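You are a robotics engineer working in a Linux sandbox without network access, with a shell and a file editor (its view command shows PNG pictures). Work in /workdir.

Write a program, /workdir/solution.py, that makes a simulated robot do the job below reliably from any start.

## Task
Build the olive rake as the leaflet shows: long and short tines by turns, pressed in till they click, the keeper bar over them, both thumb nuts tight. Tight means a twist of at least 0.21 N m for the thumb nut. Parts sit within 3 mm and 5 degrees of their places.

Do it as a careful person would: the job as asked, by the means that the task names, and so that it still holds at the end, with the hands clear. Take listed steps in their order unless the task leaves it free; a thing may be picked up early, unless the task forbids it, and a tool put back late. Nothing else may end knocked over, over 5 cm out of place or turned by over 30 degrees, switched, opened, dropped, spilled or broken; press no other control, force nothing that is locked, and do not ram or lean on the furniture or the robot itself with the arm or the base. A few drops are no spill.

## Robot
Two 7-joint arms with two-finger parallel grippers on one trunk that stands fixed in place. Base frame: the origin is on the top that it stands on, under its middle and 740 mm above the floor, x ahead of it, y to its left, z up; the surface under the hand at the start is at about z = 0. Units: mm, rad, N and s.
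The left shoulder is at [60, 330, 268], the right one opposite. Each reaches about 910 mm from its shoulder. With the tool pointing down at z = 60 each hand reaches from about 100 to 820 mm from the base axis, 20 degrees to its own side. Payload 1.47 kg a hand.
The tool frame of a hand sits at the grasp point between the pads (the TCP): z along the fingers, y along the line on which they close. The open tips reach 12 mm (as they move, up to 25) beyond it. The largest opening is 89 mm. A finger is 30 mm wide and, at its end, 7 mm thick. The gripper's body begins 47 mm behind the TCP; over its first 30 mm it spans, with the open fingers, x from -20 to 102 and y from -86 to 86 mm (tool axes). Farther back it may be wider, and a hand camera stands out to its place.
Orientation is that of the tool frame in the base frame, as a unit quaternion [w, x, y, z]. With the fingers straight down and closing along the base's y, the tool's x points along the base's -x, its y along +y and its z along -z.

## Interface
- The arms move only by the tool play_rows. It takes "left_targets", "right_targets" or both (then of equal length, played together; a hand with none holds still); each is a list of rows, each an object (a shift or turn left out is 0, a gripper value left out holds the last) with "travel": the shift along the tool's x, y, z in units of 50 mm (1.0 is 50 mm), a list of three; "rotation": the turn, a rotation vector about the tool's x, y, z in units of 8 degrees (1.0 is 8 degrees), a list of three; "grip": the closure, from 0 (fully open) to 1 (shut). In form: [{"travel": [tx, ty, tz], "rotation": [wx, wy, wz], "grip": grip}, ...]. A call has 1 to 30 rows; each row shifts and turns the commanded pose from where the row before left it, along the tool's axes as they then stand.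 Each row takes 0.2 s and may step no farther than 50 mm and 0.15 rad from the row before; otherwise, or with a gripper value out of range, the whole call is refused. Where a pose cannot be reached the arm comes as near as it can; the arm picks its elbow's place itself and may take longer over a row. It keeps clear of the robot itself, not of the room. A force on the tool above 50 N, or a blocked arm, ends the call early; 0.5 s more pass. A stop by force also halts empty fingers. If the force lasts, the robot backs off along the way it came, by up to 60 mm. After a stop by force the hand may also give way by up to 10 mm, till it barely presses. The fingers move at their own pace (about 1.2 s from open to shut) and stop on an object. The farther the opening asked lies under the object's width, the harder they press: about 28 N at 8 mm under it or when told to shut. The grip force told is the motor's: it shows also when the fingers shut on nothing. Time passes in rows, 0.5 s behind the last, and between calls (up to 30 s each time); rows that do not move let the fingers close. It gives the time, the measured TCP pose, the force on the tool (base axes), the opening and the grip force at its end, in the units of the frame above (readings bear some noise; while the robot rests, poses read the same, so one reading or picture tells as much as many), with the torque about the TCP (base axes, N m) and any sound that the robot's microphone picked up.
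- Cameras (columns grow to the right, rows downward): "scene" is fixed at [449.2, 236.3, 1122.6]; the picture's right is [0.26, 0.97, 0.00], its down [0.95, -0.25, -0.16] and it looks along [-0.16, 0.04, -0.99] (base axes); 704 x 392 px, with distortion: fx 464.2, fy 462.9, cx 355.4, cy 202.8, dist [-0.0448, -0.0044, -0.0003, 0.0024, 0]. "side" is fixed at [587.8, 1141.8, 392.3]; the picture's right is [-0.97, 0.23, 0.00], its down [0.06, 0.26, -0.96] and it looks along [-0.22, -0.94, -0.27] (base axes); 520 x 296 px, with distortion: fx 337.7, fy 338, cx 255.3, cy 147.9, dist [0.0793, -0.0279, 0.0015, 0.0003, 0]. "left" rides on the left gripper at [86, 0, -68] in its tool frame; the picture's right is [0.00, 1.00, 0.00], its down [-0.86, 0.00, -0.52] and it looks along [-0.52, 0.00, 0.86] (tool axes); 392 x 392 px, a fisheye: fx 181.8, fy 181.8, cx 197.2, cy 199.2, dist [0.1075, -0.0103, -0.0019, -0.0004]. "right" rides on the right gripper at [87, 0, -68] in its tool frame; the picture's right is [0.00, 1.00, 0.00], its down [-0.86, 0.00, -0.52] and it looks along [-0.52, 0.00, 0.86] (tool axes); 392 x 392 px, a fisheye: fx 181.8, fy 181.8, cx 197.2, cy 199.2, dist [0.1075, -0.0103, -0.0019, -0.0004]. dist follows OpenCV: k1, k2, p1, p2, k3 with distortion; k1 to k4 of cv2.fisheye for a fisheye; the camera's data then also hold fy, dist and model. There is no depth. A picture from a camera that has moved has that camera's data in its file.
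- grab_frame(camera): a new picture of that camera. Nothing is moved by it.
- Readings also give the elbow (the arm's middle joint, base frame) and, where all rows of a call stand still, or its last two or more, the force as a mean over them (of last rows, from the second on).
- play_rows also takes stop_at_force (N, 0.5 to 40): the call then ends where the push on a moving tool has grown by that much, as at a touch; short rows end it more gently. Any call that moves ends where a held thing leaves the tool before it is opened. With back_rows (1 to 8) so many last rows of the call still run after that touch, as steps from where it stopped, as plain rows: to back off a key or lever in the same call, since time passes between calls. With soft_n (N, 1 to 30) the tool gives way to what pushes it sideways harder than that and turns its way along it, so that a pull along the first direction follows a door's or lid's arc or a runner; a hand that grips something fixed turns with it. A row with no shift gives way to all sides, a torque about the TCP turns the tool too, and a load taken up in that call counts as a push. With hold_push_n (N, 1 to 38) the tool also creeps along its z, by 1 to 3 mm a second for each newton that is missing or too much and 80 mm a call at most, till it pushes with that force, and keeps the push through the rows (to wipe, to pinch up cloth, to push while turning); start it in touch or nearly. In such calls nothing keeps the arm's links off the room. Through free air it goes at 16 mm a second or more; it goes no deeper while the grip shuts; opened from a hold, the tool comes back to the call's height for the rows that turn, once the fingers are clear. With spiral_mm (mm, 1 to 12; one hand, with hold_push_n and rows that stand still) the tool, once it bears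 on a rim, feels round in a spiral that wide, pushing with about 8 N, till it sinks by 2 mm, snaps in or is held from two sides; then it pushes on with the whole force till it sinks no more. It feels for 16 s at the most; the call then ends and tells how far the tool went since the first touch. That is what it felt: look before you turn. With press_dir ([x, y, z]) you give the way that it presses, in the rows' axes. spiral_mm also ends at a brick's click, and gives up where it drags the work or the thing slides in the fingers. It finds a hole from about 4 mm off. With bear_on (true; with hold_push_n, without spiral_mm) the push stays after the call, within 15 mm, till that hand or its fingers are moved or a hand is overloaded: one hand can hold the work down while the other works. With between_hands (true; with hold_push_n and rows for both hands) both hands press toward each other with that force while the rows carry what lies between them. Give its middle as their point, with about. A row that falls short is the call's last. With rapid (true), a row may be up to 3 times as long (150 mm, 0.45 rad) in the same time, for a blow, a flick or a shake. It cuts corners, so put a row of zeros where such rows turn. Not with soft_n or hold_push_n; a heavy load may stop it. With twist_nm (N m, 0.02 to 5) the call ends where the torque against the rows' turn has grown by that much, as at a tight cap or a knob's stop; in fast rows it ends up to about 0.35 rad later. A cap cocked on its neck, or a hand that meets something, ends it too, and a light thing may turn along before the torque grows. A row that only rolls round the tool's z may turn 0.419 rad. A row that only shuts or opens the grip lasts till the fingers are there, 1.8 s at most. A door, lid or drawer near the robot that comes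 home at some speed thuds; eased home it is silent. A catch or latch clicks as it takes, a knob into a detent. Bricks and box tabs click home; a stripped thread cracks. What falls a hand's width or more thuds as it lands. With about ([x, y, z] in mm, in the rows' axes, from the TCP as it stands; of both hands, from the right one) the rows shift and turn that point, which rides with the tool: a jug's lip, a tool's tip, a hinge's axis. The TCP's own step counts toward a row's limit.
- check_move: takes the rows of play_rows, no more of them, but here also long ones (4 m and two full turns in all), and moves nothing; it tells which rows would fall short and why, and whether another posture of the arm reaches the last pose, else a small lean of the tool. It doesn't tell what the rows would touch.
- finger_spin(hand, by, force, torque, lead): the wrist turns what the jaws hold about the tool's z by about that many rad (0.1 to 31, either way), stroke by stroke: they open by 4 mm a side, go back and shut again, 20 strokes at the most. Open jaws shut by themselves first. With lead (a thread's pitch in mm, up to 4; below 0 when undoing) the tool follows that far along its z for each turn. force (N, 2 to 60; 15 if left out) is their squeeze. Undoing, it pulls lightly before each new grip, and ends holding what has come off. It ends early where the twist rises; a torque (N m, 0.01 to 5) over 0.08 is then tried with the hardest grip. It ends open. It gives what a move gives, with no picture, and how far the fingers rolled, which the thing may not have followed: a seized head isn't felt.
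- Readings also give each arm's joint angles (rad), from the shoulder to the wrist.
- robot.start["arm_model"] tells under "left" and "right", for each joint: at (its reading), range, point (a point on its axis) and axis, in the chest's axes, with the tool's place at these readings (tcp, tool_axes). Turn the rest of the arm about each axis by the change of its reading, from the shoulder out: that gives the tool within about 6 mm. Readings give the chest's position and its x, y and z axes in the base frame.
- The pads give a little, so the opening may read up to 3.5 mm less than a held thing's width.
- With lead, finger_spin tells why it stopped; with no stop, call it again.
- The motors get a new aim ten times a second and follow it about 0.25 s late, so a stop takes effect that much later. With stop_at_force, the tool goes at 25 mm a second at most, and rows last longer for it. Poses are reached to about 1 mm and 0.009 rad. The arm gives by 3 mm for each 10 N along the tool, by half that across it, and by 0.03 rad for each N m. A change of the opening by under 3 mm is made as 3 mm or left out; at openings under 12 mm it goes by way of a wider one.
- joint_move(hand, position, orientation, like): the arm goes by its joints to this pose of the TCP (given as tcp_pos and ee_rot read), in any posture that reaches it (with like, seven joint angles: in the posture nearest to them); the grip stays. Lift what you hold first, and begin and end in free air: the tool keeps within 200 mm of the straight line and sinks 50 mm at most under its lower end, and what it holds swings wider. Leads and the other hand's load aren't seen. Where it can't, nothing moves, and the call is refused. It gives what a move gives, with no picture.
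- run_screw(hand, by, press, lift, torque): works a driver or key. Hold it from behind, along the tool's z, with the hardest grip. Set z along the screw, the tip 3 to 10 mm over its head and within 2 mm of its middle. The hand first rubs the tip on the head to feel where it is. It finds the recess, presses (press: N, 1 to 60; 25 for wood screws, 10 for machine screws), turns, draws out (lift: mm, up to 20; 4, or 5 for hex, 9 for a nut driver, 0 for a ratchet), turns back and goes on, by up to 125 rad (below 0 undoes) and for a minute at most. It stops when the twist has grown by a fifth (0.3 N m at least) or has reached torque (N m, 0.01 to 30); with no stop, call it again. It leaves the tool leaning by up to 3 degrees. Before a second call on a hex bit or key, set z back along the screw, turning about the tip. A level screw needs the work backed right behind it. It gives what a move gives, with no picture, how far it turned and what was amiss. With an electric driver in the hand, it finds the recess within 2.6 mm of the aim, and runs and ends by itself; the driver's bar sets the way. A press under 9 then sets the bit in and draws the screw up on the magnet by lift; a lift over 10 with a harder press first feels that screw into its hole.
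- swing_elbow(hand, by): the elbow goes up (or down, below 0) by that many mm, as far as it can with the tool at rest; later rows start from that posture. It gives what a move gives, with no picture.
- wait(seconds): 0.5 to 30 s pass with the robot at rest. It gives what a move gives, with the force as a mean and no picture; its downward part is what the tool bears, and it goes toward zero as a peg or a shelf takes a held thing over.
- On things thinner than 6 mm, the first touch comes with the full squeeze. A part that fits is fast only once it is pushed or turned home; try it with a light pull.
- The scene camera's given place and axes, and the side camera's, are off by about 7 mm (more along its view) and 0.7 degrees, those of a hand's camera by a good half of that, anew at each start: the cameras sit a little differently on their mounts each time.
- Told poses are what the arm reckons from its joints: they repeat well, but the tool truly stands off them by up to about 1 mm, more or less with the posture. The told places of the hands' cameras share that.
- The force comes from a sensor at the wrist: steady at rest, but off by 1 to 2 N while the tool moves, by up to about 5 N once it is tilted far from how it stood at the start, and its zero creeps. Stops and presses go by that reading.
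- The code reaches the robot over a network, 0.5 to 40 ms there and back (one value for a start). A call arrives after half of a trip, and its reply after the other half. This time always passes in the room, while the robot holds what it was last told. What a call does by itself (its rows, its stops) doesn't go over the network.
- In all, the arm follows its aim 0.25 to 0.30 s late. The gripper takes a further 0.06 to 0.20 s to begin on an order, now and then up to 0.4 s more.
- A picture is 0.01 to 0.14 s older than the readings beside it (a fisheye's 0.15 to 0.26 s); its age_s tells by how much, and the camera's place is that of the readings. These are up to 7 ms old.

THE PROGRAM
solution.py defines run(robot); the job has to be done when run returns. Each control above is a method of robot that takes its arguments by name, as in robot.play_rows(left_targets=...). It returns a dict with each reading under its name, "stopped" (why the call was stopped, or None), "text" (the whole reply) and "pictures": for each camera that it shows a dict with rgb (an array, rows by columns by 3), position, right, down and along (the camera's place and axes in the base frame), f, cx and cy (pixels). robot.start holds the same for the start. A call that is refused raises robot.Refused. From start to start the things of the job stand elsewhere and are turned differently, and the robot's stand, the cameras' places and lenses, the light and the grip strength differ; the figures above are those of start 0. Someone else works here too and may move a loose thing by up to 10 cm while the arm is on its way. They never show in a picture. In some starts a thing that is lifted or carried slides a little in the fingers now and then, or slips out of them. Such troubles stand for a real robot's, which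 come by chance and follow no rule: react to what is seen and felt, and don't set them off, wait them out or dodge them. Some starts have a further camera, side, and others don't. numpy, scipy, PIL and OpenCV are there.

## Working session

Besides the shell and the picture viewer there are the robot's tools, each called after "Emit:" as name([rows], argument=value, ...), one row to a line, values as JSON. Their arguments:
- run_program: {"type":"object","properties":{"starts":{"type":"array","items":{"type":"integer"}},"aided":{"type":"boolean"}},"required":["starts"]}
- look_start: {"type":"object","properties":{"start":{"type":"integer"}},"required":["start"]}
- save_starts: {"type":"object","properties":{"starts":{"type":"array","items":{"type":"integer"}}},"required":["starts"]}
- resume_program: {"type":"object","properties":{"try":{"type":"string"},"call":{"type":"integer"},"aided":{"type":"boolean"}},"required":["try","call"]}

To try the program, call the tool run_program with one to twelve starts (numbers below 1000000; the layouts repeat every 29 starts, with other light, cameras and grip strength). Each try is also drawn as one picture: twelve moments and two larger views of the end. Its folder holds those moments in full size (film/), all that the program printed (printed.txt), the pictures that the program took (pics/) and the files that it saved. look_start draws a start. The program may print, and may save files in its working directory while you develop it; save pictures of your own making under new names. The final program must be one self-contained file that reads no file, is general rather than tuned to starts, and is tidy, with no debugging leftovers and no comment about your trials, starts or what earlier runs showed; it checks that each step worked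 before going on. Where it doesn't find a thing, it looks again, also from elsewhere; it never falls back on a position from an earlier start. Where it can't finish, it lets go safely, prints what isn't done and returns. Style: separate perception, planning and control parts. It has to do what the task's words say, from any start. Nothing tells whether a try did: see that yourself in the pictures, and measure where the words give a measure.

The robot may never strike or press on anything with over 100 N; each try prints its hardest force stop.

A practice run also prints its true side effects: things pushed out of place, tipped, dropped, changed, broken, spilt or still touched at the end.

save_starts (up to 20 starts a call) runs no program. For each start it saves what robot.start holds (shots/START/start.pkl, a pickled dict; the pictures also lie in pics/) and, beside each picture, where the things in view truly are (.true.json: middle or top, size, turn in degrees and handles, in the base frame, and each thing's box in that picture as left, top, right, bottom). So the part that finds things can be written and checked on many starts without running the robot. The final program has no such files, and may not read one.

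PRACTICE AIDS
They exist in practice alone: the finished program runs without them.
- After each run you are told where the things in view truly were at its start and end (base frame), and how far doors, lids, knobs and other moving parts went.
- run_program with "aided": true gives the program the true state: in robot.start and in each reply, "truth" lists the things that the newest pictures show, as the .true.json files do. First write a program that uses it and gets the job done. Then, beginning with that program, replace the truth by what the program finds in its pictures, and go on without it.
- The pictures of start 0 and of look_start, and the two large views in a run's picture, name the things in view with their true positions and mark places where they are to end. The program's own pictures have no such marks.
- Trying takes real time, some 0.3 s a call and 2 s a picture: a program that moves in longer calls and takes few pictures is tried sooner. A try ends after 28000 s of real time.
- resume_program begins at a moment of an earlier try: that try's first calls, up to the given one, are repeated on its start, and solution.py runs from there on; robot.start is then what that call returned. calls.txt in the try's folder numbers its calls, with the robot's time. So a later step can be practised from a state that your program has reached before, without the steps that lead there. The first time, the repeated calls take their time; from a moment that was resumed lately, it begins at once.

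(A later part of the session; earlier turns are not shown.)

```bash
cd /workdir; cat src/h_arm.py src/j_bench.py
```

```text
# ======================================================================================
# Control
# ======================================================================================

class Trouble(Exception):
    """A step did not work."""


class Lost(Trouble):
    """The hand no longer holds its part."""


def grip_row(width):
    return {"grip": float(np.clip(1 - width / 88.9, 0.0, 1.0))}


class Arm:
    """One arm's moves and readings. `aim` follows the pose that the robot was last told."""

    def __init__(self, robot, hand, readings):
        self.robot, self.hand, self.readings = robot, hand, readings
        chest = Pose(np.array(readings["chest position"]), np.array(readings["chest axes"]).T)
        self.kinematics = Kinematics(readings["arm_model"][hand], chest)
        self.aim = self.pose
        self.mount = np.zeros(6)
        self.load = None        # points of the held part, in tool axes
        self.load_up = None     # the way, in tool axes, that is to point up when it is put down
        self.heard = ""
        self.stowed = False

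    def reading(self, name):
        return np.array(self.readings[f"{self.hand}_{name}"], float)

    @property
    def pose(self):
        return Pose(self.reading("tcp_pos"), Rotation.from_quat(np.roll(self.reading("ee_rot"), -1)).as_matrix())

    @property
    def width(self):
        return float(self.reading("width"))

    @property
    def roll(self):
        return -self.kinematics.sense * self.reading("joint angles")[6]

    def assume(self, joints):
        goal = self.kinematics.pose_at(joints)
        orientation = np.roll(Rotation.from_matrix(goal.R).as_quat(), 1)
        self.readings.update(self.robot.joint_move(hand=self.hand, position=goal.p.tolist(),
                                                   orientation=orientation.tolist(), like=joints.tolist()))
        self.aim, self.stowed = self.pose, joints is STOWED

    def rows(self, poses):
        return [{"travel": (a.to_local(b.p) / 50.0).tolist(),
                 "rotation": (turn_vector(a.R.T @ b.R) / np.radians(8.0)).tolist()}
                for a, b in zip([self.aim] + poses, poses)]

    def play(self, rows, **options):
        """Plays the rows and tells whether they ran to their end."""
        reply = self.robot.play_rows(**{self.hand + "_targets": rows}, **options)
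        self.readings.update(reply)
        self.heard += "".join(line for line in reply["text"].splitlines() if "heard" in line)
        if reply["stopped"]:
            self.aim = self.pose
        if self.load is not None and (self.width < 2.5 or "left the" in (reply["stopped"] or "")):
            self.open(self.width + 14.0)
            raise Lost("it slipped out of the fingers")
        return not reply["stopped"]

    def follow(self, poses, **options):
        for first in range(0, len(poses), 30):
            part = poses[first:first + 30]
            rows = self.rows(part)
            self.aim = part[-1]
            if not self.play(rows, **options):
                return False
        return True

    def go(self, poses):
        """Follows the poses through free air and makes sure of getting there."""
        if not self.follow(poses):
            raise Trouble(f"the {self.hand} arm was stopped: {self.readings['stopped']}")
        distance, angle = self.pose.gap(poses[-1])
        if (distance > 2.0 or angle > 0.015) and norm(self.reading("wrist_force")) < 10.0:
            self.aim = self.pose
            self.follow(straight_line(self.aim, poses[-1]))
            distance, angle = self.pose.gap(poses[-1])
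        if distance > 6.0 or angle > 0.05:
            self.aim = self.pose
            raise Trouble(f"the {self.hand} arm fell short of its aim")

    def go_far(self, poses):
        """Like go, and raises the elbow wherever it strays from the posture that the plans reckon with."""
        while True:
            if self.kinematics.elbow_drift(self.reading("joint angles"), [self.aim])[0] > 0.6 * ELBOW_DRIFT:
                self.readings.update(self.robot.swing_elbow(hand=self.hand, by=200.0))
            if not poses:
                return
            strays = self.kinematics.elbow_drift(self.reading("joint angles"), poses) > ELBOW_DRIFT
            count = max(np.argmax(strays), 4) if strays.any() else len(poses)
            self.go(poses[:count])
            poses = poses[count:]

    def move(self, pose, step=45.0):
        self.go(straight_line(self.aim, pose, step))

    def shift(self, by, step=45.0, **options):
        return self.follow(straight_line(self.aim, self.aim.shifted(by), step), **options)

    def centre(self, local, point, within=0.5):
        """Shifts the hand till its point `local` is measured at `point`."""
        for _ in range(2):
            error = point - self.pose.to_base(local)
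            if norm(error) > within:
                self.shift(error)

    def feel_down(self, depth, force, step=4.0):
        """Lowers the hand by `depth` at most and tells whether it touched."""
        return not self.shift(-UP * depth, step, stop_at_force=force)

    def feel_in(self, tip, mouth, depth, taps, step=4.0):
        """Lowers the held part's point `tip` into an opening, trying round about if it meets the rim."""
        sideways = self.aim.R[:, 1]
        for offset in tap_offsets(taps) @ [np.cross(sideways, UP), sideways]:
            self.centre(tip, mouth + offset + UP * 10.0)
            self.feel_down(10.0 + depth + 5.0, 4.0, step)
            sunk = mouth[2] - self.pose.to_base(tip)[2]
            if sunk > 5.5:
                return
            self.shift(UP * (10.0 + sunk), 8.0)
        raise Trouble("it does not go into its place")

    def spiral_in(self, tip, mouth, depth):
        """Like feel_in, for a part that is held so firmly that it can be rubbed over the rim."""
        def sunk():
            return mouth[2] - self.pose.to_base(tip)[2]

        for offset in [np.zeros(3)] + [3.0 * heading(angle) for angle in np.arange(3) * 2 * np.pi / 3]:
            self.centre(tip, mouth + offset + UP * 10.0)
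            self.feel_down(10.0 + depth + 5.0, 4.0, 2.5)
            if sunk() < 5.5:
                self.play([{"travel": [0.0, 0.0, 0.0]}] * 5, hold_push_n=8.0, spiral_mm=5.0)
                self.aim = self.pose
            if sunk() > 5.5:
                return
            self.shift(UP * (10.0 + sunk()), 8.0)
        raise Trouble("it does not go into its place")

    def push_till_click(self, limit):
        """Pushes down harder and harder, then eases off. Tells whether a click was heard."""
        for push in [5.0] + [2.0] * int(limit / 3.3):
            if "snap" in self.heard or self.reading("wrist_force")[2] > limit:
                break
            self.shift(-UP * push, 2.5)
        self.follow(straight_line(self.aim, self.pose, 5.0))
        return "snap" in self.heard

    def roll_rows(self, angle, count, sink=0.0):
        """Rows that turn the hand clockwise about its own z and let it sink along it."""
        self.aim = Pose(self.aim.to_base([0.0, 0.0, sink]), self.aim.R @ turn(UP * angle))
        return [{"travel": [0.0, 0.0, sink / count / 50.0],
                 "rotation": [0.0, 0.0, angle / count / np.radians(8.0)]}] * count

    def allows(self, poses):
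        """Whether the robot finds the whole path in reach and clear of itself."""
        stride = int(np.ceil(len(poses) / 30))
        rows = self.rows(poses[::-stride][::-1])
        try:
            return "every row is in reach" in self.robot.check_move(**{self.hand + "_targets": rows})["text"]
        except self.robot.Refused:
            return False

    def open(self, width):
        self.load = None
        if abs(self.width - width) > 2.0:
            self.play([grip_row(width)])

    def shut(self):
        self.play([grip_row(0.0)])
        return self.width

    def hold(self, points, up):
        """Notes that the fingers have a thing with this outline and this upper side (base frame)."""
        self.load, self.load_up = self.pose.to_local(points), up @ self.pose.R

    def look(self):
        self.play([{"travel": [0.0, 0.0, 0.0]}])
        return self.view(self.robot.grab_frame(camera=self.hand)["pictures"][self.hand])

    def view(self, picture):
        view = View(picture, self.mount)
        for part in hand_parts(self.width)[:4]:
            view.hide(self.pose.to_base(part * vec(1.1, 1.1, 1.0)))
        view.usable[int(view.centre[1] + 0.72 * view.focal[1]):] = 0
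        return view

    def body(self):
        """The arm as it stands, as obstacles."""
        links, radii = self.kinematics.links(self.reading("joint angles")[None])
        parts = {f"link {i}": Rod(p, p, r) for i, (p, r) in enumerate(zip(links[0], radii))}
        half = self.width / 2 + 42
        parts["gripper"] = Box(self.pose, (-40, 40), (-half, half), (-150, 25))
        parts["camera"] = Box(self.pose, (0, 105), (-22, 22), (-150, -47))
        return parts


class Bench:
    """Both arms and what is known of the table: getting about, looking, picking, putting down."""

    def __init__(self, robot):
        self.robot = robot
        readings = dict(robot.start)
        self.arms = [Arm(robot, hand, readings) for hand in HANDS]
        self.fixed = robot_body({arm.hand: arm.kinematics.shoulder for arm in self.arms})
        self.loose_bar, self.loose_nuts = None, []
        self.head, self.racks = None, {}
        self.leaflet_fronts = np.full(len(LEAFLET_STRIPS), 60.0)
        self.nuts_lie_upright = True
        self.worker = self.helper = self.busy = None

    # ---- what stands where -------------------------------------------------------------

    def note_tine(self, foot, kind):
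        self.fixed[f"tine {foot}"] = Rod(foot, foot + UP * (kind.length - 4), 4.5)

    def forget_tine(self, foot):
        self.fixed.pop(f"tine {foot}", None)

    def vacant_slots(self):
        return [foot for feet in self.racks.values() for foot in feet if f"tine {foot}" not in self.fixed]

    def things(self):
        things = dict(self.fixed)
        for number, place in enumerate(self.loose_nuts):
            things[f"loose nut {number}"] = Rod(place, place + UP * 2.0, NUT_RADIUS + 2.0)
        if self.loose_bar is not None:
            things["loose bar"] = Box(self.loose_bar, *BAR_EXTENT)
        return things

    def on_table(self, point):
        u, n, _ = self.head.to_local(point)
        return abs(u) < 650 and -390 < n < 450

    def on_free_table(self, point, margin):
        gap = min(thing.distance(at_height(point, 8.0)) for thing in self.fixed.values())
        return self.on_table(point) and gap > margin

    def note_leaflet(self, view):
        self.leaflet_fronts = np.maximum(self.leaflet_fronts, find_leaflet_front(view, self.head))
        self.fixed.update(leaflet_room(self.head, self.leaflet_fronts))

    def note_loose_things(self, view, around, half_x, half_y):
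        """Renews what is known of the bar and the nuts in the part of the table that the view shows."""
        def covered(place):
            return view.shows(place) and np.all(abs(around.to_local(place)[:2]) < (half_x, half_y))

        nuts = [place for place, length, breadth in find_spots(view, around, half_x, half_y)
                if 24.0 < length < 56.0 and breadth > 17.0 and self.on_free_table(place, 5.0)]
        self.loose_nuts = [place for place in self.loose_nuts if not covered(place)] + nuts
        if "set bar" not in self.fixed:
            bar, score = find_bar(view, around, half_x, half_y)
            if score > 0.3 and self.on_free_table(bar.p, 5.0):
                self.loose_bar = bar
            elif self.loose_bar is not None and covered(self.loose_bar.p):
                self.loose_bar = None

    # ---- getting about -----------------------------------------------------------------

    def other(self, arm):
        return self.arms[1 - self.arms.index(arm)]

    def mover(self, arm, width=None, loaded=True):
        shape = hand_parts(arm.width if width is None else width)
        if loaded and arm.load is not None:
            shape.append(arm.load)
        idle_arm = self.other(arm).body() if self.other(arm) is not self.busy else {}
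        return Mover(arm.kinematics, arm.hand, np.vstack(shape), {**self.things(), **idle_arm})

    def take_route(self, arm, routes, onward=()):
        for route in itertools.islice(routes, 4):
            if arm.allows(route + list(onward)):
                arm.go_far(route if arm.load is None else eased(arm.aim, route))
                return True
        return False

    def travel(self, arm, goal, then=None, height=TRANSIT_Z):
        """Takes the hand to the goal, if it can get there and straight on to `then`."""
        return self.take_route(arm, self.mover(arm).routes(arm.aim, arm.roll, goal, height),
                               [] if then is None else straight_line(goal, then))

    def reach(self, arm, goals, height=TRANSIT_Z, room=10.0):
        """Takes the hand to the first of the goals that it can get to and that has so much room."""
        mover = self.mover(arm)
        roomy = (goal for first in range(0, len(goals), 40)
                 for goal, gap in zip(goals[first:], mover.clearance(goals[first:first + 40])) if gap > room)
        return any(self.travel(arm, goal, height=height) for goal in itertools.islice(roomy, 8))

    def carry(self, goals):
        """Takes the held part to one of the goals by the head, low if it can, and gives that goal."""
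        arm, mover = self.worker, self.mover(self.worker)
        for goal in goals:
            if self.take_route(arm, mover.low_routes(arm.aim, arm.roll, goal, self.head)):
                return goal
        for goal in goals:
            if self.travel(arm, goal, height=TRANSIT_Z + 15.0):
                return goal
        raise Trouble("there is no way to carry it to the head")

    def park(self, arm):
        """Puts the arm out of the other's way, and out of the scene camera's."""
        if arm.stowed:
            return
        kinematics = arm.kinematics
        if arm is self.helper:
            goals = [kinematics.pose_at(STANDBY)]
        else:
            places = [at_height(kinematics.shoulder + 320 * heading(angle), z) for z in (400.0, 340.0)
                      for angle in np.radians((45, 65)) * np.sign(kinematics.shoulder[1])]
            goals = [kinematics.join(place, np.zeros(3), roll) for place in places for roll in (0.0, 1.2, -1.2)]
        if arm.pose.gap(goals[0])[0] > 20.0 and not self.reach(arm, goals, 400.0):
            raise Trouble(f"the {arm.hand} arm can't get out of the way")
        if arm is self.helper:
            arm.assume(STOWED)

    def use(self, arm):
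        """Makes this the arm at work, with the other one parked."""
        if self.busy is not arm:
            self.busy = self.other(arm)
            self.park(self.busy)
            self.busy = arm
        if arm.stowed:
            arm.assume(STANDBY)

    def draw_back(self, arm):
        """Takes the hand straight out of close quarters."""
        way = -arm.aim.R[:, 2] if arm.load is None else UP
        poses = [arm.aim.shifted(way * by) for by in np.arange(0.0, 201.0, 20.0)]
        gaps = np.minimum(self.mover(arm).clearance(poses), 14.0)
        gaps[0] -= 100.0 * (fingertip_height(arm.aim, arm.width) < 15.0)
        if np.argmax(gaps) > 0:
            arm.follow(straight_line(arm.aim, poses[np.argmax(gaps)], 15.0))

    # ---- looking -----------------------------------------------------------------------

    def masked(self, view, owner=None):
        """The view without the known things that could be taken for a loose part."""
        for name, thing in self.fixed.items():
            if name.startswith(("mast", "set", "tine", "leaflet")):
                for points in thing.outline():
                    view.hide(points)
        for arm in self.arms:
            if arm is not owner:
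                for part in hand_parts(arm.width):
                    view.hide(arm.pose.to_base(part))
        return view

    def look_from_afar(self):
        return View(self.robot.grab_frame(camera="scene")["pictures"]["scene"])

    def look_at(self, target, distance, side=None, yaws=None, slant=0.25, unlike=()):
        """A picture of the target from that far, from above or from about `side`; or None.

        It is taken from another place than the pictures that it has to be unlike.
        """
        arm = self.worker
        self.use(arm)
        if yaws is None:
            yaws = bearing(target - arm.kinematics.shoulder) + np.radians(np.arange(-140, 141, 20))
        screens = [thing for thing in self.fixed.values() if thing.distance(target) > 0.0]
        goals = []
        for cost, pose in viewing_poses(target, distance, yaws, slant):
            sight = pose.to_base(CAMERA) - target
            off = 0.0 if side is None else norm(sight / distance - side / norm(side))
            line = target + np.outer(np.linspace(0.0, 1.0, 30), sight)
            if (off < 0.4 and all(norm(view.position - line[-1]) > 0.35 * distance for view in unlike)
                    and all(thing.distance(line).min() > 0.0 for thing in screens)):
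                way, angle = arm.pose.gap(pose)
                goals.append((cost + 2000 * off + way + 100 * angle, pose))
        goals.sort(key=lambda goal: goal[0])
        if not self.reach(arm, [pose for _, pose in goals], room=24.0):
            return None
        view = arm.look()
        self.note_leaflet(view)
        return self.masked(view, arm)

    def look_closely(self, place, distances):
        """A picture of the place from the first of these distances that can be had, or None."""
        return next(filter(None, (self.look_at(place, distance) for distance in distances)), None)

    def look_around(self, place, distance, spread):
        """Pictures of the place from above and from three sides, or from as many as can be had."""
        views, angles = [], self.head.yaw + np.radians([-90, 30, 150, -30, -150, 90])
        for side in [None] + [UP + spread * heading(angle) for angle in angles]:
            if len(views) < 4:
                views += filter(None, [self.look_at(place, distance, side, unlike=views)])
        return views

    def table_views(self, near=None):
        """Pictures of the table from ever new places, each with the frame and extent it covers."""
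        places = [self.head.to_base([u, n, 0]) for u, n in [
            (-170, -170), (170, -170), (380, -130), (-380, -130), (0, -100), (250, 80), (-250, 80),
            (330, -280), (-330, -280), (0, 100), (520, 0), (-520, 0)]]
        if near is None:
            places.insert(0, None)
        else:
            places = [at_height(near, 0.0), None] + sorted(places, key=lambda place: norm(place - near))
        for place in places:
            if place is None:
                self.use(self.worker)
                self.park(self.worker)
                sight = self.masked(self.look_from_afar()), self.head, 650, 390
            else:
                sight = self.look_at(place, 400), Pose(place, self.head.R), 300, 300
            if sight[0] is not None:
                self.note_loose_things(*sight)
                yield sight

    def search(self, near, lengths, distance, spread, fit):
        """The first frame that fit(views, place) gives for a spot of such length, or None."""
        tried = []
        for sight in self.table_views(near):
            spots = [place for place, length, breadth in find_spots(*sight)
                     if lengths[0] < length < lengths[1] and breadth > 5.0 and self.on_table(place)]
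            for place in sorted(spots, key=lambda place: norm(place - sight[1].p))[:3]:
                if any(norm(place - other) < 30.0 for other in tried):
                    continue
                tried.append(place)
                views = self.look_around(place + UP * 10.0, distance, spread)
                frame = fit(views, place) if len(views) > 1 else None
                if frame is not None:
                    self.note_loose_things(views[0], Pose(place, self.head.R), 200, 200)
                    return frame
        return None

    # ---- picking and putting down ------------------------------------------------------

    def approach(self, options, width, part, least_gap=3.0):
        """Takes a hand round the part to just behind the best hold, of those given as (cost, arm, pose)."""
        ranked = []
        for arm in self.arms:
            own = [(cost, pose) for cost, owner, pose in options if owner is arm]
            if own:
                mover = self.mover(arm, width)
                gaps = np.minimum(*(mover.clearance([backed_off(pose, by) for _, pose in own])
                                    for by in (0.0, HOVER)))
                ranked += [(cost - 1.5 * min(gap, 22.0), arm, pose)
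                           for (cost, pose), gap in zip(own, gaps) if gap > least_gap]
        ranked.sort(key=lambda option: option[0])
        self.fixed["part"] = part
        try:
            for arm in dict.fromkeys(arm for _, arm, _ in ranked):
                self.use(arm)
                arm.open(width)
                for hold in [pose for _, owner, pose in ranked if owner is arm][:25]:
                    if self.travel(arm, backed_off(hold, HOVER), hold):
                        return arm, hold
        finally:
            del self.fixed["part"]
        raise Trouble("no hand can get at it")

    def pick(self, arm, hold, part, outline, up, widths, beyond=0.0):
        """Takes the thing whose frame is `part`, lifts it, and gives that frame in tool axes."""
        opening, near = arm.width, backed_off(hold, 18.0)
        arm.move(near, 25.0)
        arm.centre(np.zeros(3), near.p)
        arm.shift(backed_off(hold, -beyond).p - near.p, 3.0, stop_at_force=5.0)
        if arm.pose.gap(hold)[0] > 3.5 + beyond or not widths[0] < arm.shut() < widths[1]:
            arm.open(opening)
            arm.move(backed_off(hold, HOVER), 25.0)
            raise Trouble("it did not come between the fingers")
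        held = part.within(arm.pose)
        held.p[1] -= held.to_base(outline.mean(0))[1]
        arm.hold(arm.pose.carrying(held).to_base(outline), up)
        arm.shift(UP * 8.0, 4.0)
        arm.shift(backed_off(hold, HOVER).p - hold.p, 12.0)
        return held

    def set_aside(self, arm):
        """Puts the held thing down on the open table, as upright as can be, and gives the place."""
        things, middle = self.things().values(), arm.load.mean(0)
        shoulder = at_height(self.worker.kinematics.shoulder, 0.0)
        places = self.head.to_base(box_points((-460, 460), (-265, -105), (0, 0), 41.0)[::2])
        room = np.min([thing.distance(places + UP * 10.0) for thing in things], 0)
        costs = (norm(places - arm.pose.to_base(middle)) - 20 * np.minimum(room, 65.0)
                 + 20 * np.maximum(abs(norm(places - shoulder) - 400.0), 110.0))
        places = places[np.argsort(costs)[:40]]
        tilt = righting_tilt(arm.load_up)[0]
        for share, yaws in itertools.product((1.0, 0.75, 0.0), [(0, 180), (-90, 90, -45, 45, -135, 135)]):
            rests = [Pose.placing(middle, place, pointing_down(self.head.yaw + yaw, share * tilt))
                     for place in places for yaw in np.radians(yaws)]
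            rests = [rest.raised(-rest.to_base(arm.load)[:, 2].min()) for rest in rests]
            gaps = self.mover(arm).clearance([rest.raised(15.0) for rest in rests])
            for rest in itertools.islice(itertools.compress(rests, gaps > 25.0), 8):
                if self.travel(arm, rest.raised(HOVER), rest.raised(2.0)):
                    self.put_down(arm)
                    return at_height(rest.to_base(middle), 0.0)
        raise Trouble("there is no room to put it down")

    def put_down(self, arm):
        """Lowers the held thing till it bears on something, and lets go of it."""
        arm.feel_down(arm.pose.to_base(arm.load)[:, 2].min() + 6.0, 3.0)
        arm.open(arm.width + 14.0)
        arm.follow(straight_line(arm.aim, backed_off(arm.aim, HOVER).raised(15.0), 25.0))

    def free_hand(self):
        """After a mishap: gets the hand clear and empty. Gives the place where its load went."""
        arm = self.busy
        if arm is None:
            return None
        try:
            self.draw_back(arm)
            if arm.load is not None:
                return self.set_aside(arm)
        except Trouble:
            if arm.load is not None:
                with contextlib.suppress(Lost):
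                    self.put_down(arm)
        return at_height(arm.pose.p, 0.0)
```

```bash
cd /workdir; cat src/k_survey.py src/l_tines.py src/m_bar.py src/r_run.py src/z_dev.py; cat x_tines.py x_nuts.py x_late.py
```

```text
class Step:
    """A step of the job. attempt() does it or raises Trouble, and may then be called again."""
    name, attempts = "", 8

    def __init__(self, bench):
        self.bench = bench
        self.near = None        # about where its part was left

    def attempt(self):
        raise NotImplementedError

    def carry_out(self):
        for _ in range(self.attempts):
            try:
                self.attempt()
                return True
            except (Trouble, self.bench.robot.Refused) as trouble:
                print(f"{self.name}: {trouble}")
                self.near = self.bench.free_hand()
        return False


class Survey(Step):
    """Finds the head, the racks and the leaflet, and learns how the worker's camera sits."""
    name, attempts = "finding the head and the racks", 2

    def attempt(self):
        bench = self.bench
        self.locate_head()
        self.calibrate(bench.worker)
        bench.fixed.update(surroundings(bench.head))
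        racks = dict(self.find_rack(side) for side in (-1, 1))
        if len(racks) < 2:
            raise Trouble("the racks can't be told apart")
        bench.racks = racks
        del bench.fixed["racks"]
        for kind, feet in racks.items():
            (u0, n, _), (u1, _, _) = bench.head.to_local([feet[0], feet[-1]])
            bench.fixed[f"{kind.name} rack"] = Box(bench.head, (min(u0, u1) - 30, max(u0, u1) + 30),
                                                   (n - 22, n + 22), (0, RACK_Z))
            for foot in feet:
                bench.note_tine(foot, kind)

    def overviews(self):
        """Sets of pictures of the whole table, from new places each time."""
        bench, pictures = self.bench, self.bench.robot.start["pictures"]
        if bench.head is None:
            yield [arm.view(pictures[arm.hand]) for arm in bench.arms] + [View(pictures["scene"])]
        for roll in (1.5, 0.0, -1.5):
            arms = [arm for arm in bench.arms if not arm.stowed]
            for arm in arms:
                side = np.sign(arm.kinematics.shoulder[1])
                bench.reach(arm, [arm.kinematics.join(at_height(arm.pose.p, 420.0), np.zeros(3), side * roll)])
            yield [arm.look() for arm in arms] + [bench.look_from_afar()]

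    def locate_head(self):
        bench = self.bench
        head = next(filter(None, map(find_head, self.overviews())), None)
        if head is None:
            raise Trouble("the rake head is not to be seen")
        bench.head = head
        bench.worker, bench.helper = sorted(bench.arms, key=lambda arm: head.to_local(arm.kinematics.shoulder)[1])
        bench.fixed.update({**surroundings(head), **leaflet_room(head, bench.leaflet_fronts)})
        bench.fixed["racks"] = Box(head, (-450, 450), (-40, 20), (0, 170))

    def calibrate(self, arm):
        """Looks at the sockets from several sides, to learn the head's place and the camera's."""
        bench, sightings = self.bench, []
        bench.use(arm)
        arm.open(TINE_OPENING)
        for turned, u, z in [(90, 0, 390), (180, -150, 285), (90, -110, 285), (90, 110, 285), (0, 150, 285),
                             (0, 0, 370), (45, 60, 300), (135, -60, 300), (90, 60, 320), (90, -60, 320)]:
            R = pointing_down(bench.head.yaw + np.radians(turned))
            if not bench.reach(arm, [Pose.placing(CAMERA, bench.head.to_base([u, 0, z]), R)]):
                continue
            view = arm.look()
            if not sightings:
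                bench.head = find_head([view]) or bench.head
            found = find_sockets(view, bench.head, 4.0 if sightings else 16.0)
            if len(found) >= (5 if sightings else 10):
                sightings.append((view.picture, found))
                bench.head, arm.mount, misfit = fit_head_and_mount(sightings, bench.head)
                if len(sightings) > 2:
                    bench.note_leaflet(arm.view(view.picture))
                if len(sightings) >= 6 and misfit < 0.8:
                    return
        raise Trouble("the head's sockets can't be measured")

    def find_rack(self, side):
        """Looks at a rack from behind, so that the bare table is the tines' background."""
        head = self.bench.head
        for distance, off in [(260, 0.0), (300, 0.5), (300, -0.5), (380, 0.0)]:
            yaws = head.yaw + np.pi / 2 + off + vec(0.0, 0.3, -0.3, 0.6, -0.6)
            view = self.bench.look_at(head.to_base([side * 315, -10, 60]), distance, yaws=yaws, slant=0.35)
            rack = view and find_rack(view, head, side)
            if rack:
                return rack
        raise Trouble("a rack of tines is not to be seen")


class SetTine(Step):
    """Takes one tine from its rack and presses it into its socket. The farthest socket comes first."""

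    def __init__(self, bench, kind, number):
        super().__init__(bench)
        self.kind, self.number = kind, number
        self.name = f"{kind.name} tine {number + 1}"
        self.seat = None        # the place of its foot in its socket
        self.slot = None        # the same in the rack where it last stood
        self.stands = []        # the places at which it may stand now
        self.clicked = False

    def attempt(self):
        bench, kind = self.bench, self.kind
        if self.seat is None:
            self.slot = bench.racks[kind][self.number]
            sockets = sorted(kind.sockets, reverse=bench.head.to_local(self.slot)[0] < 0)
            self.seat = bench.head.to_base([sockets[self.number], 0.0, SOCKET_Z - SHANK])
            self.stands = [self.slot]
        if not self.clicked:
            if not self.stands:
                self.stand_up(self.take_fallen())
            self.set_from(self.stands[0])
        bench.note_tine(self.seat, kind)

    # ---- the usual way -----------------------------------------------------------------

    def set_from(self, foot):
        arm = self.bench.worker
        held = self.grasp(foot)
        arm.heard = ""
        try:
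            if foot is not self.seat:
                self.slot = foot
                arm.shift(UP * (SHANK + 15.0), 8.0)
                self.carry(held)
                self.insert(held)
            self.press_home()
        except Lost:
            self.stands = [hole for hole in (foot, self.seat) if norm((arm.pose.p - hole)[:2]) < 50.0]
            raise
        finally:
            self.clicked = "snap" in arm.heard

    def grasp(self, foot):
        """Grips the tine that stands in a hole by its tip, and gives its frame in tool axes."""
        bench, arm, kind = self.bench, self.bench.worker, self.kind
        toward_head = bench.head.yaw + (np.pi if bench.head.to_local(foot)[0] > 0 else 0.0)
        hold = Pose(foot + UP * kind.grip, pointing_down(toward_head))
        bench.use(arm)
        arm.open(TINE_OPENING)
        if not bench.travel(arm, Pose(foot + UP * (LONG.length + 38.0), hold.R), hold):
            raise Trouble("there is no way to it")
        blocked = arm.feel_down(arm.aim.p[2] - hold.p[2], 6.0, 5.0)
        self.stands.pop(0)
        bench.forget_tine(foot)
        if not blocked:
            arm.centre(UP * kind.grip, foot, 0.8)
        if blocked or not 3.0 < arm.shut() < 10.0:
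            arm.open(TINE_OPENING)
            raise Trouble("it does not stand in its hole")
        held = Pose(arm.pose.to_local(foot) * vec(1, 0, 1), turn([np.pi, 0.0, 0.0]))
        arm.hold(arm.pose.carrying(held).to_base(kind.outline), hold.R[:, 0])
        return held

    def carry(self, held):
        """Brings the tine over its socket, after a look at how it hangs."""
        bench, arm, kind = self.bench, self.bench.worker, self.kind
        foot = at_height(self.seat, max(SOCKET_Z + 24.0, TINE_TOP + 37.0 - kind.grip))
        over = Pose.placing(held.p, foot, arm.aim.R)
        bench.carry([over.shifted(-45.0 * bench.head.R[:, 1])])
        seen, fit = fit_held_tine(arm.look(), arm.pose, held, kind)
        if fit > 0.6 and seen.gap(held)[0] > 9.0:
            self.stand_up(seen)
            raise Trouble("it swung in the fingers")
        arm.move(over, 22.0)
        arm.shift(UP * (SOCKET_Z + 24.0 - foot[2]), 22.0)

    def insert(self, held):
        bench, arm = self.bench, self.bench.worker
        try:
            arm.feel_in(held.p, self.seat + UP * SHANK, SHANK, taps=7)
        except Lost:
            raise
        except Trouble:
            bench.draw_back(arm)
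            seen, fit = fit_held_tine(arm.look(), arm.pose, held, self.kind)
            self.stand_up(seen if fit > 0.6 else held)
            raise

    def press_home(self):
        arm = self.bench.worker
        self.stands = [self.seat]
        clicked = arm.push_till_click(30.0)
        arm.open(TINE_OPENING)
        clear = Pose(at_height(self.seat, TINE_TOP + 42.0), arm.aim.R)
        arm.move(clear, 30.0)
        if not clicked:
            clicked = self.press_on_top()
            arm.move(clear, 30.0)
        if not clicked:
            raise Trouble("it does not click")

    def press_on_top(self):
        """Presses the tine home with the shut fingertips, which can push harder than they can hold."""
        arm = self.bench.worker
        arm.shut()
        top = self.seat[2] + self.kind.length + tip_reach(0.0)
        return arm.feel_down(arm.aim.p[2] - top + 5.0, 4.0) and arm.push_till_click(44.0)

    # ---- a tine that has fallen --------------------------------------------------------

    def find_fallen(self):
        tine = self.bench.search(self.near, (48.0, np.inf), 300.0, 0.55,
                                 lambda views, place: fit_fallen_tine(views, place, self.kind))
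        if tine is None:
            self.stands = [self.slot, self.seat]
            raise Trouble("it is not to be seen")
        return tine

    def ways_to_stand(self, held):
        """The holes and poses, the roomiest first, in which the worker could stand a tine held so."""
        bench = self.bench
        ways = standing_poses(held, bench.vacant_slots() + [self.seat])
        mover = bench.mover(bench.worker, TINE_OPENING, loaded=False)
        gaps = np.min([mover.clearance([backed_off(pose, back).raised(up) for _, pose in ways])
                       for back, up in [(0.0, 0.0), (0.0, 40.0), (HOVER, 0.0)]], 0)
        costs = [np.dot(bench.worker.pose.gap(pose), (0.02, 10.0)) + 25 * (foot is self.seat) - min(gap, 20.0)
                 for (foot, pose), gap in zip(ways, gaps)]
        return [ways[i] for i in np.argsort(costs) if gaps[i] > 6.0]

    def take_fallen(self):
        """Takes the tine so that it can be stood up, after moving it into the open if need be."""
        bench, kind = self.bench, self.kind
        near_tip = kind.length - 20.0
        for _ in range(3):
            tine, best, others = self.find_fallen(), [], []
            for slant, end in itertools.product((10, 20, 33, 50, 70, 90), (0.0, np.pi)):
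                holds = tine_holds(tine, near_tip, slant, end)
                if holds and self.ways_to_stand(tine_in_tool(near_tip, slant, end)):
                    best += [(cost + 5 * (slant < 20), bench.worker, pose) for cost, pose in holds]
            for grip in itertools.product(np.linspace(48.0, near_tip, 4), (-25, 0, 25, 50), (0.0, np.pi)):
                others += [(50 + cost + 30 * (arm is bench.helper), arm, pose)
                           for cost, pose in tine_holds(tine, *grip) for arm in bench.arms]
            rod = Rod(tine.p, tine.to_base(UP * kind.length), 4.5)
            arm, hold = bench.approach(best + others, TINE_OPENING, rod, least_gap=0.5)
            across = np.cross(np.cross(tine.R[:, 2], -hold.R[:, 2] + 0.01 * hold.R[:, 0]), tine.R[:, 2])
            held = bench.pick(arm, hold, tine, kind.outline, across, (3.0, 15.0), beyond=2.0)
            if any(hold is pose for _, _, pose in best):
                return squared(held)
            self.near = bench.set_aside(arm)
        raise Trouble("it can't be taken by its tip")

    def stand_up(self, held):
        """Stands the held tine in a vacant hole, from where it can be taken the usual way."""
        bench, arm = self.bench, self.bench.worker
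        for foot, pose in self.ways_to_stand(held)[:10]:
            if bench.travel(arm, pose.raised(SHANK + 22.0), pose):
                arm.feel_in(held.p, foot + UP * SHANK, SHANK, taps=35)
                self.stands = [foot]
                arm.open(TINE_OPENING)
                bench.note_tine(foot, self.kind)
                arm.move(backed_off(arm.aim, HOVER), 15.0)
                return
        raise Trouble("there is no way to stand it up")


class SetBar(Step):
    """Takes the keeper bar by one end and lowers it over the tines and the studs."""
    name = "keeper bar"

    def __init__(self, bench):
        super().__init__(bench)
        self.left_on_rake = False

    def attempt(self):
        bench, arm = self.bench, self.bench.worker
        bench.fixed["tines"] = Box(bench.head, (-114, 114), (-4.5, 4.5), (SOCKET_Z, TINE_TOP))
        if not (self.left_on_rake and self.press_down()):
            held = self.take()
            try:
                down = self.lower(held)
            except Lost:
                self.left_on_rake = abs(bench.head.to_local(arm.pose.p)[1]) < 40.0
                raise
            self.left_on_rake = True
            if not (down or self.press_down()):
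                raise Trouble("it does not go down")
        bench.fixed["set bar"] = Box(bench.head.raised(BAR_SEAT), *BAR_EXTENT)

    def find(self):
        bench = self.bench
        for _ in bench.table_views(self.near):
            rough = bench.loose_bar
            close = rough and bench.look_closely(rough.p, (330, 400))
            if close:
                bench.note_loose_things(close, rough, 300, 200)
                bar, fit = fit_bar(close, find_bar(close, rough, 40, 40)[0], [15, 8, 0, 0, 0, 0.05])
                bench.loose_bar = None
                if fit > 0.45:
                    return bar
        raise Trouble("it is not to be seen")

    def take(self):
        """Takes the bar by one end, after moving it into the open if need be."""
        bench = self.bench
        for _ in range(4):
            bar = self.find()
            ends = [(cost, bench.worker, pose) for cost, pose in bar_holds(bar, [150.0], (-15, -22, -28))]
            others = [(40 + cost + 15 * (arm is bench.helper), arm, pose) for arm in bench.arms for cost, pose
                      in bar_holds(bar, [0.0, 50.0, -50.0, 100.0, -100.0, 145.0, -145.0], (0, -14, 14, -27, 30))]
            arm, hold = bench.approach(ends + others, BAR_OPENING, Box(bar, *BAR_EXTENT))
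            seen, fit = fit_bar(arm.look(), bar, [12, 8, 0, 0, 0, 0.04])
            self.near = bar.p
            if fit < 0.45:
                continue
            outline = box_points(*BAR_EXTENT, 34.0)
            held = bench.pick(arm, seen.carrying(hold.within(bar)), seen, outline, UP, (27.0, 36.0))
            if any(hold is pose for _, _, pose in ends):
                return held
            self.near = bench.set_aside(arm)
        raise Trouble("it can't be taken by an end")

    def lower(self, held):
        """Threads the bar on and lets go of it. Tells whether it was felt to reach its seat."""
        bench, arm, head = self.bench, self.bench.worker, self.bench.head
        tips = at_height(head.p, TINE_TOP)
        bench.carry([Pose.level(tips + UP * 35.0, head.yaw + end).carrier(held) for end in (0.0, np.pi)])
        arm.feel_down(25.0, 4.0, 5.0)
        arm.feel_in(held.p, tips, TINE_TOP - BAR_SEAT, taps=13, step=5.0)

        def still_to_go():
            return arm.pose.to_base(held.p)[2] - BAR_SEAT
        for _ in range(3):
            if still_to_go() > 3.0:
                arm.feel_down(still_to_go() + 5.0, 6.0, 5.0)
        down = abs(still_to_go()) <= 3.0
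        arm.open(BAR_WIDTH + 14.0)
        outward = head.R[:, 0] * np.sign(head.to_local(arm.aim.p)[0])
        arm.shift(10.0 * outward + UP * 30.0, 15.0)
        arm.move(Pose(at_height(arm.aim.p, TRANSIT_Z), arm.aim.R))
        return down

    def press_down(self):
        """Presses on the bar's ends by turns, and tells whether both are felt at the seat's height."""
        bench, arm, seated = self.bench, self.bench.worker, 0
        self.left_on_rake = False
        bench.use(arm)
        arm.shut()
        for side in (1, -1) * 4:
            place = bench.head.to_base([side * (BAR_LENGTH / 2 + 6.0), 0.0, TRANSIT_Z])
            above = Pose(place, pointing_down(bench.head.yaw + (side < 0) * np.pi))
            if not bench.travel(arm, above):
                raise Trouble("there is no way to its end")
            arm.feel_down(TRANSIT_Z - tip_reach(0.0) - BAR_SEAT - 4.0, 5.0, 5.0)
            proud = fingertip_height(arm.pose, 0.0) - BAR_SEAT - BAR_HEIGHT
            arm.move(above)
            seated = seated + 1 if abs(proud) < 4.0 else 0
            if seated == 2 or proud <= -4.0:
                break
        self.left_on_rake = proud > -4.0
        return seated == 2


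def run(robot):
    bench = Bench(robot)
    stages = [[Survey(bench)],
              [SetTine(bench, kind, number) for kind in (LONG, SHORT) for number in range(len(kind.sockets))],
              [SetBar(bench)],
              [SetNut(bench, number) for number in range(len(STUDS))]]
    for stage in stages:
        # A step that fails gets a second turn after the others, when there is more room.
        for step in 2 * stage:
            if step in stage and step.carry_out():
                stage.remove(step)
        if stage:
            break
    if bench.busy is not None:
        with contextlib.suppress(Trouble, robot.Refused):
            bench.park(bench.busy)
    undone = [step.name for stage in stages for step in stage]
    print("Not done: " + ", ".join(undone) if undone else "The rake is built.")
# ---- development wrapper (not part of the program)
DROPS = {}          # part -> (chance on a first lift, chance on later lifts, latest time)
EXPERIMENT = None
#OPTIONS
_run = run
def run(robot):
    import pickle, traceback, time, sys, builtins
    log = []; notes = []; jobs = []; plan = {}
    rng = np.random.default_rng(int(abs(robot.start["pictures"]["scene"]["position"][0]) * 1000) + 1)
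    def callers():
        f = sys._getframe(2); names = []; step = None
        while f is not None and len(names) < 16:
            names.append(f.f_code.co_name)
            if isinstance(f.f_locals.get('self'), Step): step = f.f_locals['self']
            f = f.f_back
        return names, step
    def slip(kw):
        "opens the fingers in mid-carry, to practise the recovery"
        hand = [h for h in HANDS if h + '_targets' in kw][0]; arm = jobs[0].arms[HANDS.index(hand)]
        rows = kw[hand + '_targets']
        if arm.load is None or plan.get('at') is None: return None
        k = int(max(0, plan['at']) / 0.2); plan['at'] -= 0.2 * len(rows) + 0.5
        if k >= len(rows) or len(kw) > 1 or any('grip' in r for r in rows): return None
        plan['at'] = None; k = min(k, 27)
        rows = [dict(r) for r in rows[:k + 3]]; rows[k].update(grip_row(arm.width + 9))
        robot.play_rows(**{hand + '_targets': rows})
        r = robot.play_rows(**{hand + '_targets': [grip_row(0.0)]})
        r['stopped'] = 'injected: the held thing left the tool'
        return r
    class W:
        start = robot.start
        Refused = robot.Refused
        def __getattr__(s, k):
            def call(**kw):
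                r = (slip(kw) if k == 'play_rows' else None) or getattr(robot, k)(**kw)
                e = {a: b for a, b in r.items() if a not in ('pictures', 'text') and (a != 'truth' or k == 'grab_frame')}
                e['call'] = k; e['kw'] = {a: (len(b) if a.endswith('targets') else b) for a, b in kw.items()}
                if k in ('check_move', 'swing_elbow') or r.get('stopped') or 'heard' in r.get('text', '') or 'spiral_mm' in kw: e['text'] = r['text']
                if k == 'grab_frame': e['pictures'] = r['pictures']
                e['stack'], step = callers(); e['step'] = step and step.name
                log.append(e)
                st = r.get('stopped') or ''
                if st and 'changed' not in st and 'torque grew' not in st and 'left the' not in st: say('  STOP', st[:90])
                return r
            return call
    G = globals(); said = []
    def say(*a):
        text = ' '.join(map(str, a)); notes.append((len(log), 'print', text))
        if text not in said[-1:] and len(said) < 40: builtins.print(len(log), text)
        said.append(text)
    G['print'] = say
    def watch(name):
        f = G[name]
        def g(*a, **k):
            r = f(*a, **k)
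            plain = (r.p, r.R) if isinstance(r, Pose) else (r[0].p, r[0].R, r[1]) if isinstance(r, tuple) and isinstance(r[0], Pose) else r
            notes.append((len(log), name, plain, [v.usable for v in a[0]] if isinstance(a[0], list) else None, a[1] if isinstance(a[0], list) else None)); return r
        G[name] = g
        return f
    kept = {n: watch(n) for n in ('fit_held_tine', 'fit_bar', 'fit_nut', 'fit_fallen_tine', 'fit_fallen_nut')}
    init, hold, lifted = Bench.__init__, Arm.hold, set()
    def keep(self, rb): jobs.append(self); init(self, rb)
    def hold_and_plan(self, *a):
        hold(self, *a); step = callers()[1]; plan['at'] = None
        for part, (first, later, latest) in DROPS.items():
            if step and part in step.name:
                if rng.random() < (later if step.name in lifted else first): plan['at'] = rng.uniform(0.3, latest)
                lifted.add(step.name)
    Bench.__init__ = keep; Arm.hold = hold_and_plan
    t = time.time()
    try: (EXPERIMENT or _run)(W())
    except Exception: builtins.print(traceback.format_exc()[-900:])
    Bench.__init__ = init; Arm.hold = hold; G.update(kept); del G['print']
    j = jobs[0]
    pickle.dump(dict(log=log, notes=notes, start=robot.start, head=None if j.head is None else (j.head.p, j.head.yaw), mount={a.hand: a.mount for a in j.arms}, fronts=j.leaflet_fronts), open('log.pkl', 'wb'))
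    builtins.print('real %.0f s, cpu %.0f s' % (time.time() - t, time.process_time()))
DROPS = {'tine': (1.0, 0.0, 12.0)}
def EXPERIMENT(robot):
    bench = Bench(robot)
    Survey(bench).carry_out()
    for kind in (LONG, SHORT):
        for n in range(len(kind.sockets)):
            step = SetTine(bench, kind, n); step.attempts = 4
            if not step.carry_out(): print('GIVEN UP')
            if step.near is not None and bench.worker.readings['clock'] > 2200: return
DROPS = {}
def EXPERIMENT(robot):
    bench = Bench(robot)
    Survey(bench).carry_out()
    arm, head = bench.worker, bench.head
    rng = np.random.default_rng(int(abs(robot.start["pictures"]["scene"]["position"][0]) * 1000))
    near = None
    for k in range(12):
        step = SetNut(bench, int(rng.integers(2))); step.near = near
        step.top = Pose.level(head.to_base([step.u, 0, STUD_TOP]), head.yaw + (step.u < 0) * np.pi)
        try:
            held = step.take()
            if k % 3 == 0:
                held.p[:2] += rng.uniform(-2.5, 2.5, 2)
                bench.carry([Pose.placing(held.p, step.top.p + UP * 25.0, pointing_down(step.top.yaw))])
                arm.look()
                arm.spiral_in(held.p, step.top.p, NUT_LEAD_IN)
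                arm.look()
                arm.shift(UP * 35.0, 8.0)
            place = head.to_base([rng.uniform(-170, 170), rng.uniform(-120, -55), rng.uniform(90, 170)])
            R = pointing_down(head.yaw + rng.choice([0, np.pi]), rng.uniform(-0.5, 1.0))
            if not bench.reach(arm, [Pose(place + UP * z, R) for z in (0, 40, 80, 120)]): bench.set_aside(arm)
            arm.open(44.0); near = at_height(arm.pose.p, 0.0); bench.nuts_lie_upright = False
        except Trouble as t:
            print(k, t); near = bench.free_hand(); bench.nuts_lie_upright = False
        if arm.readings['clock'] > 800: return
DROPS = {'bar': (1.0, 0.4, 16.0), 'nut': (1.0, 0.35, 12.0)}
```

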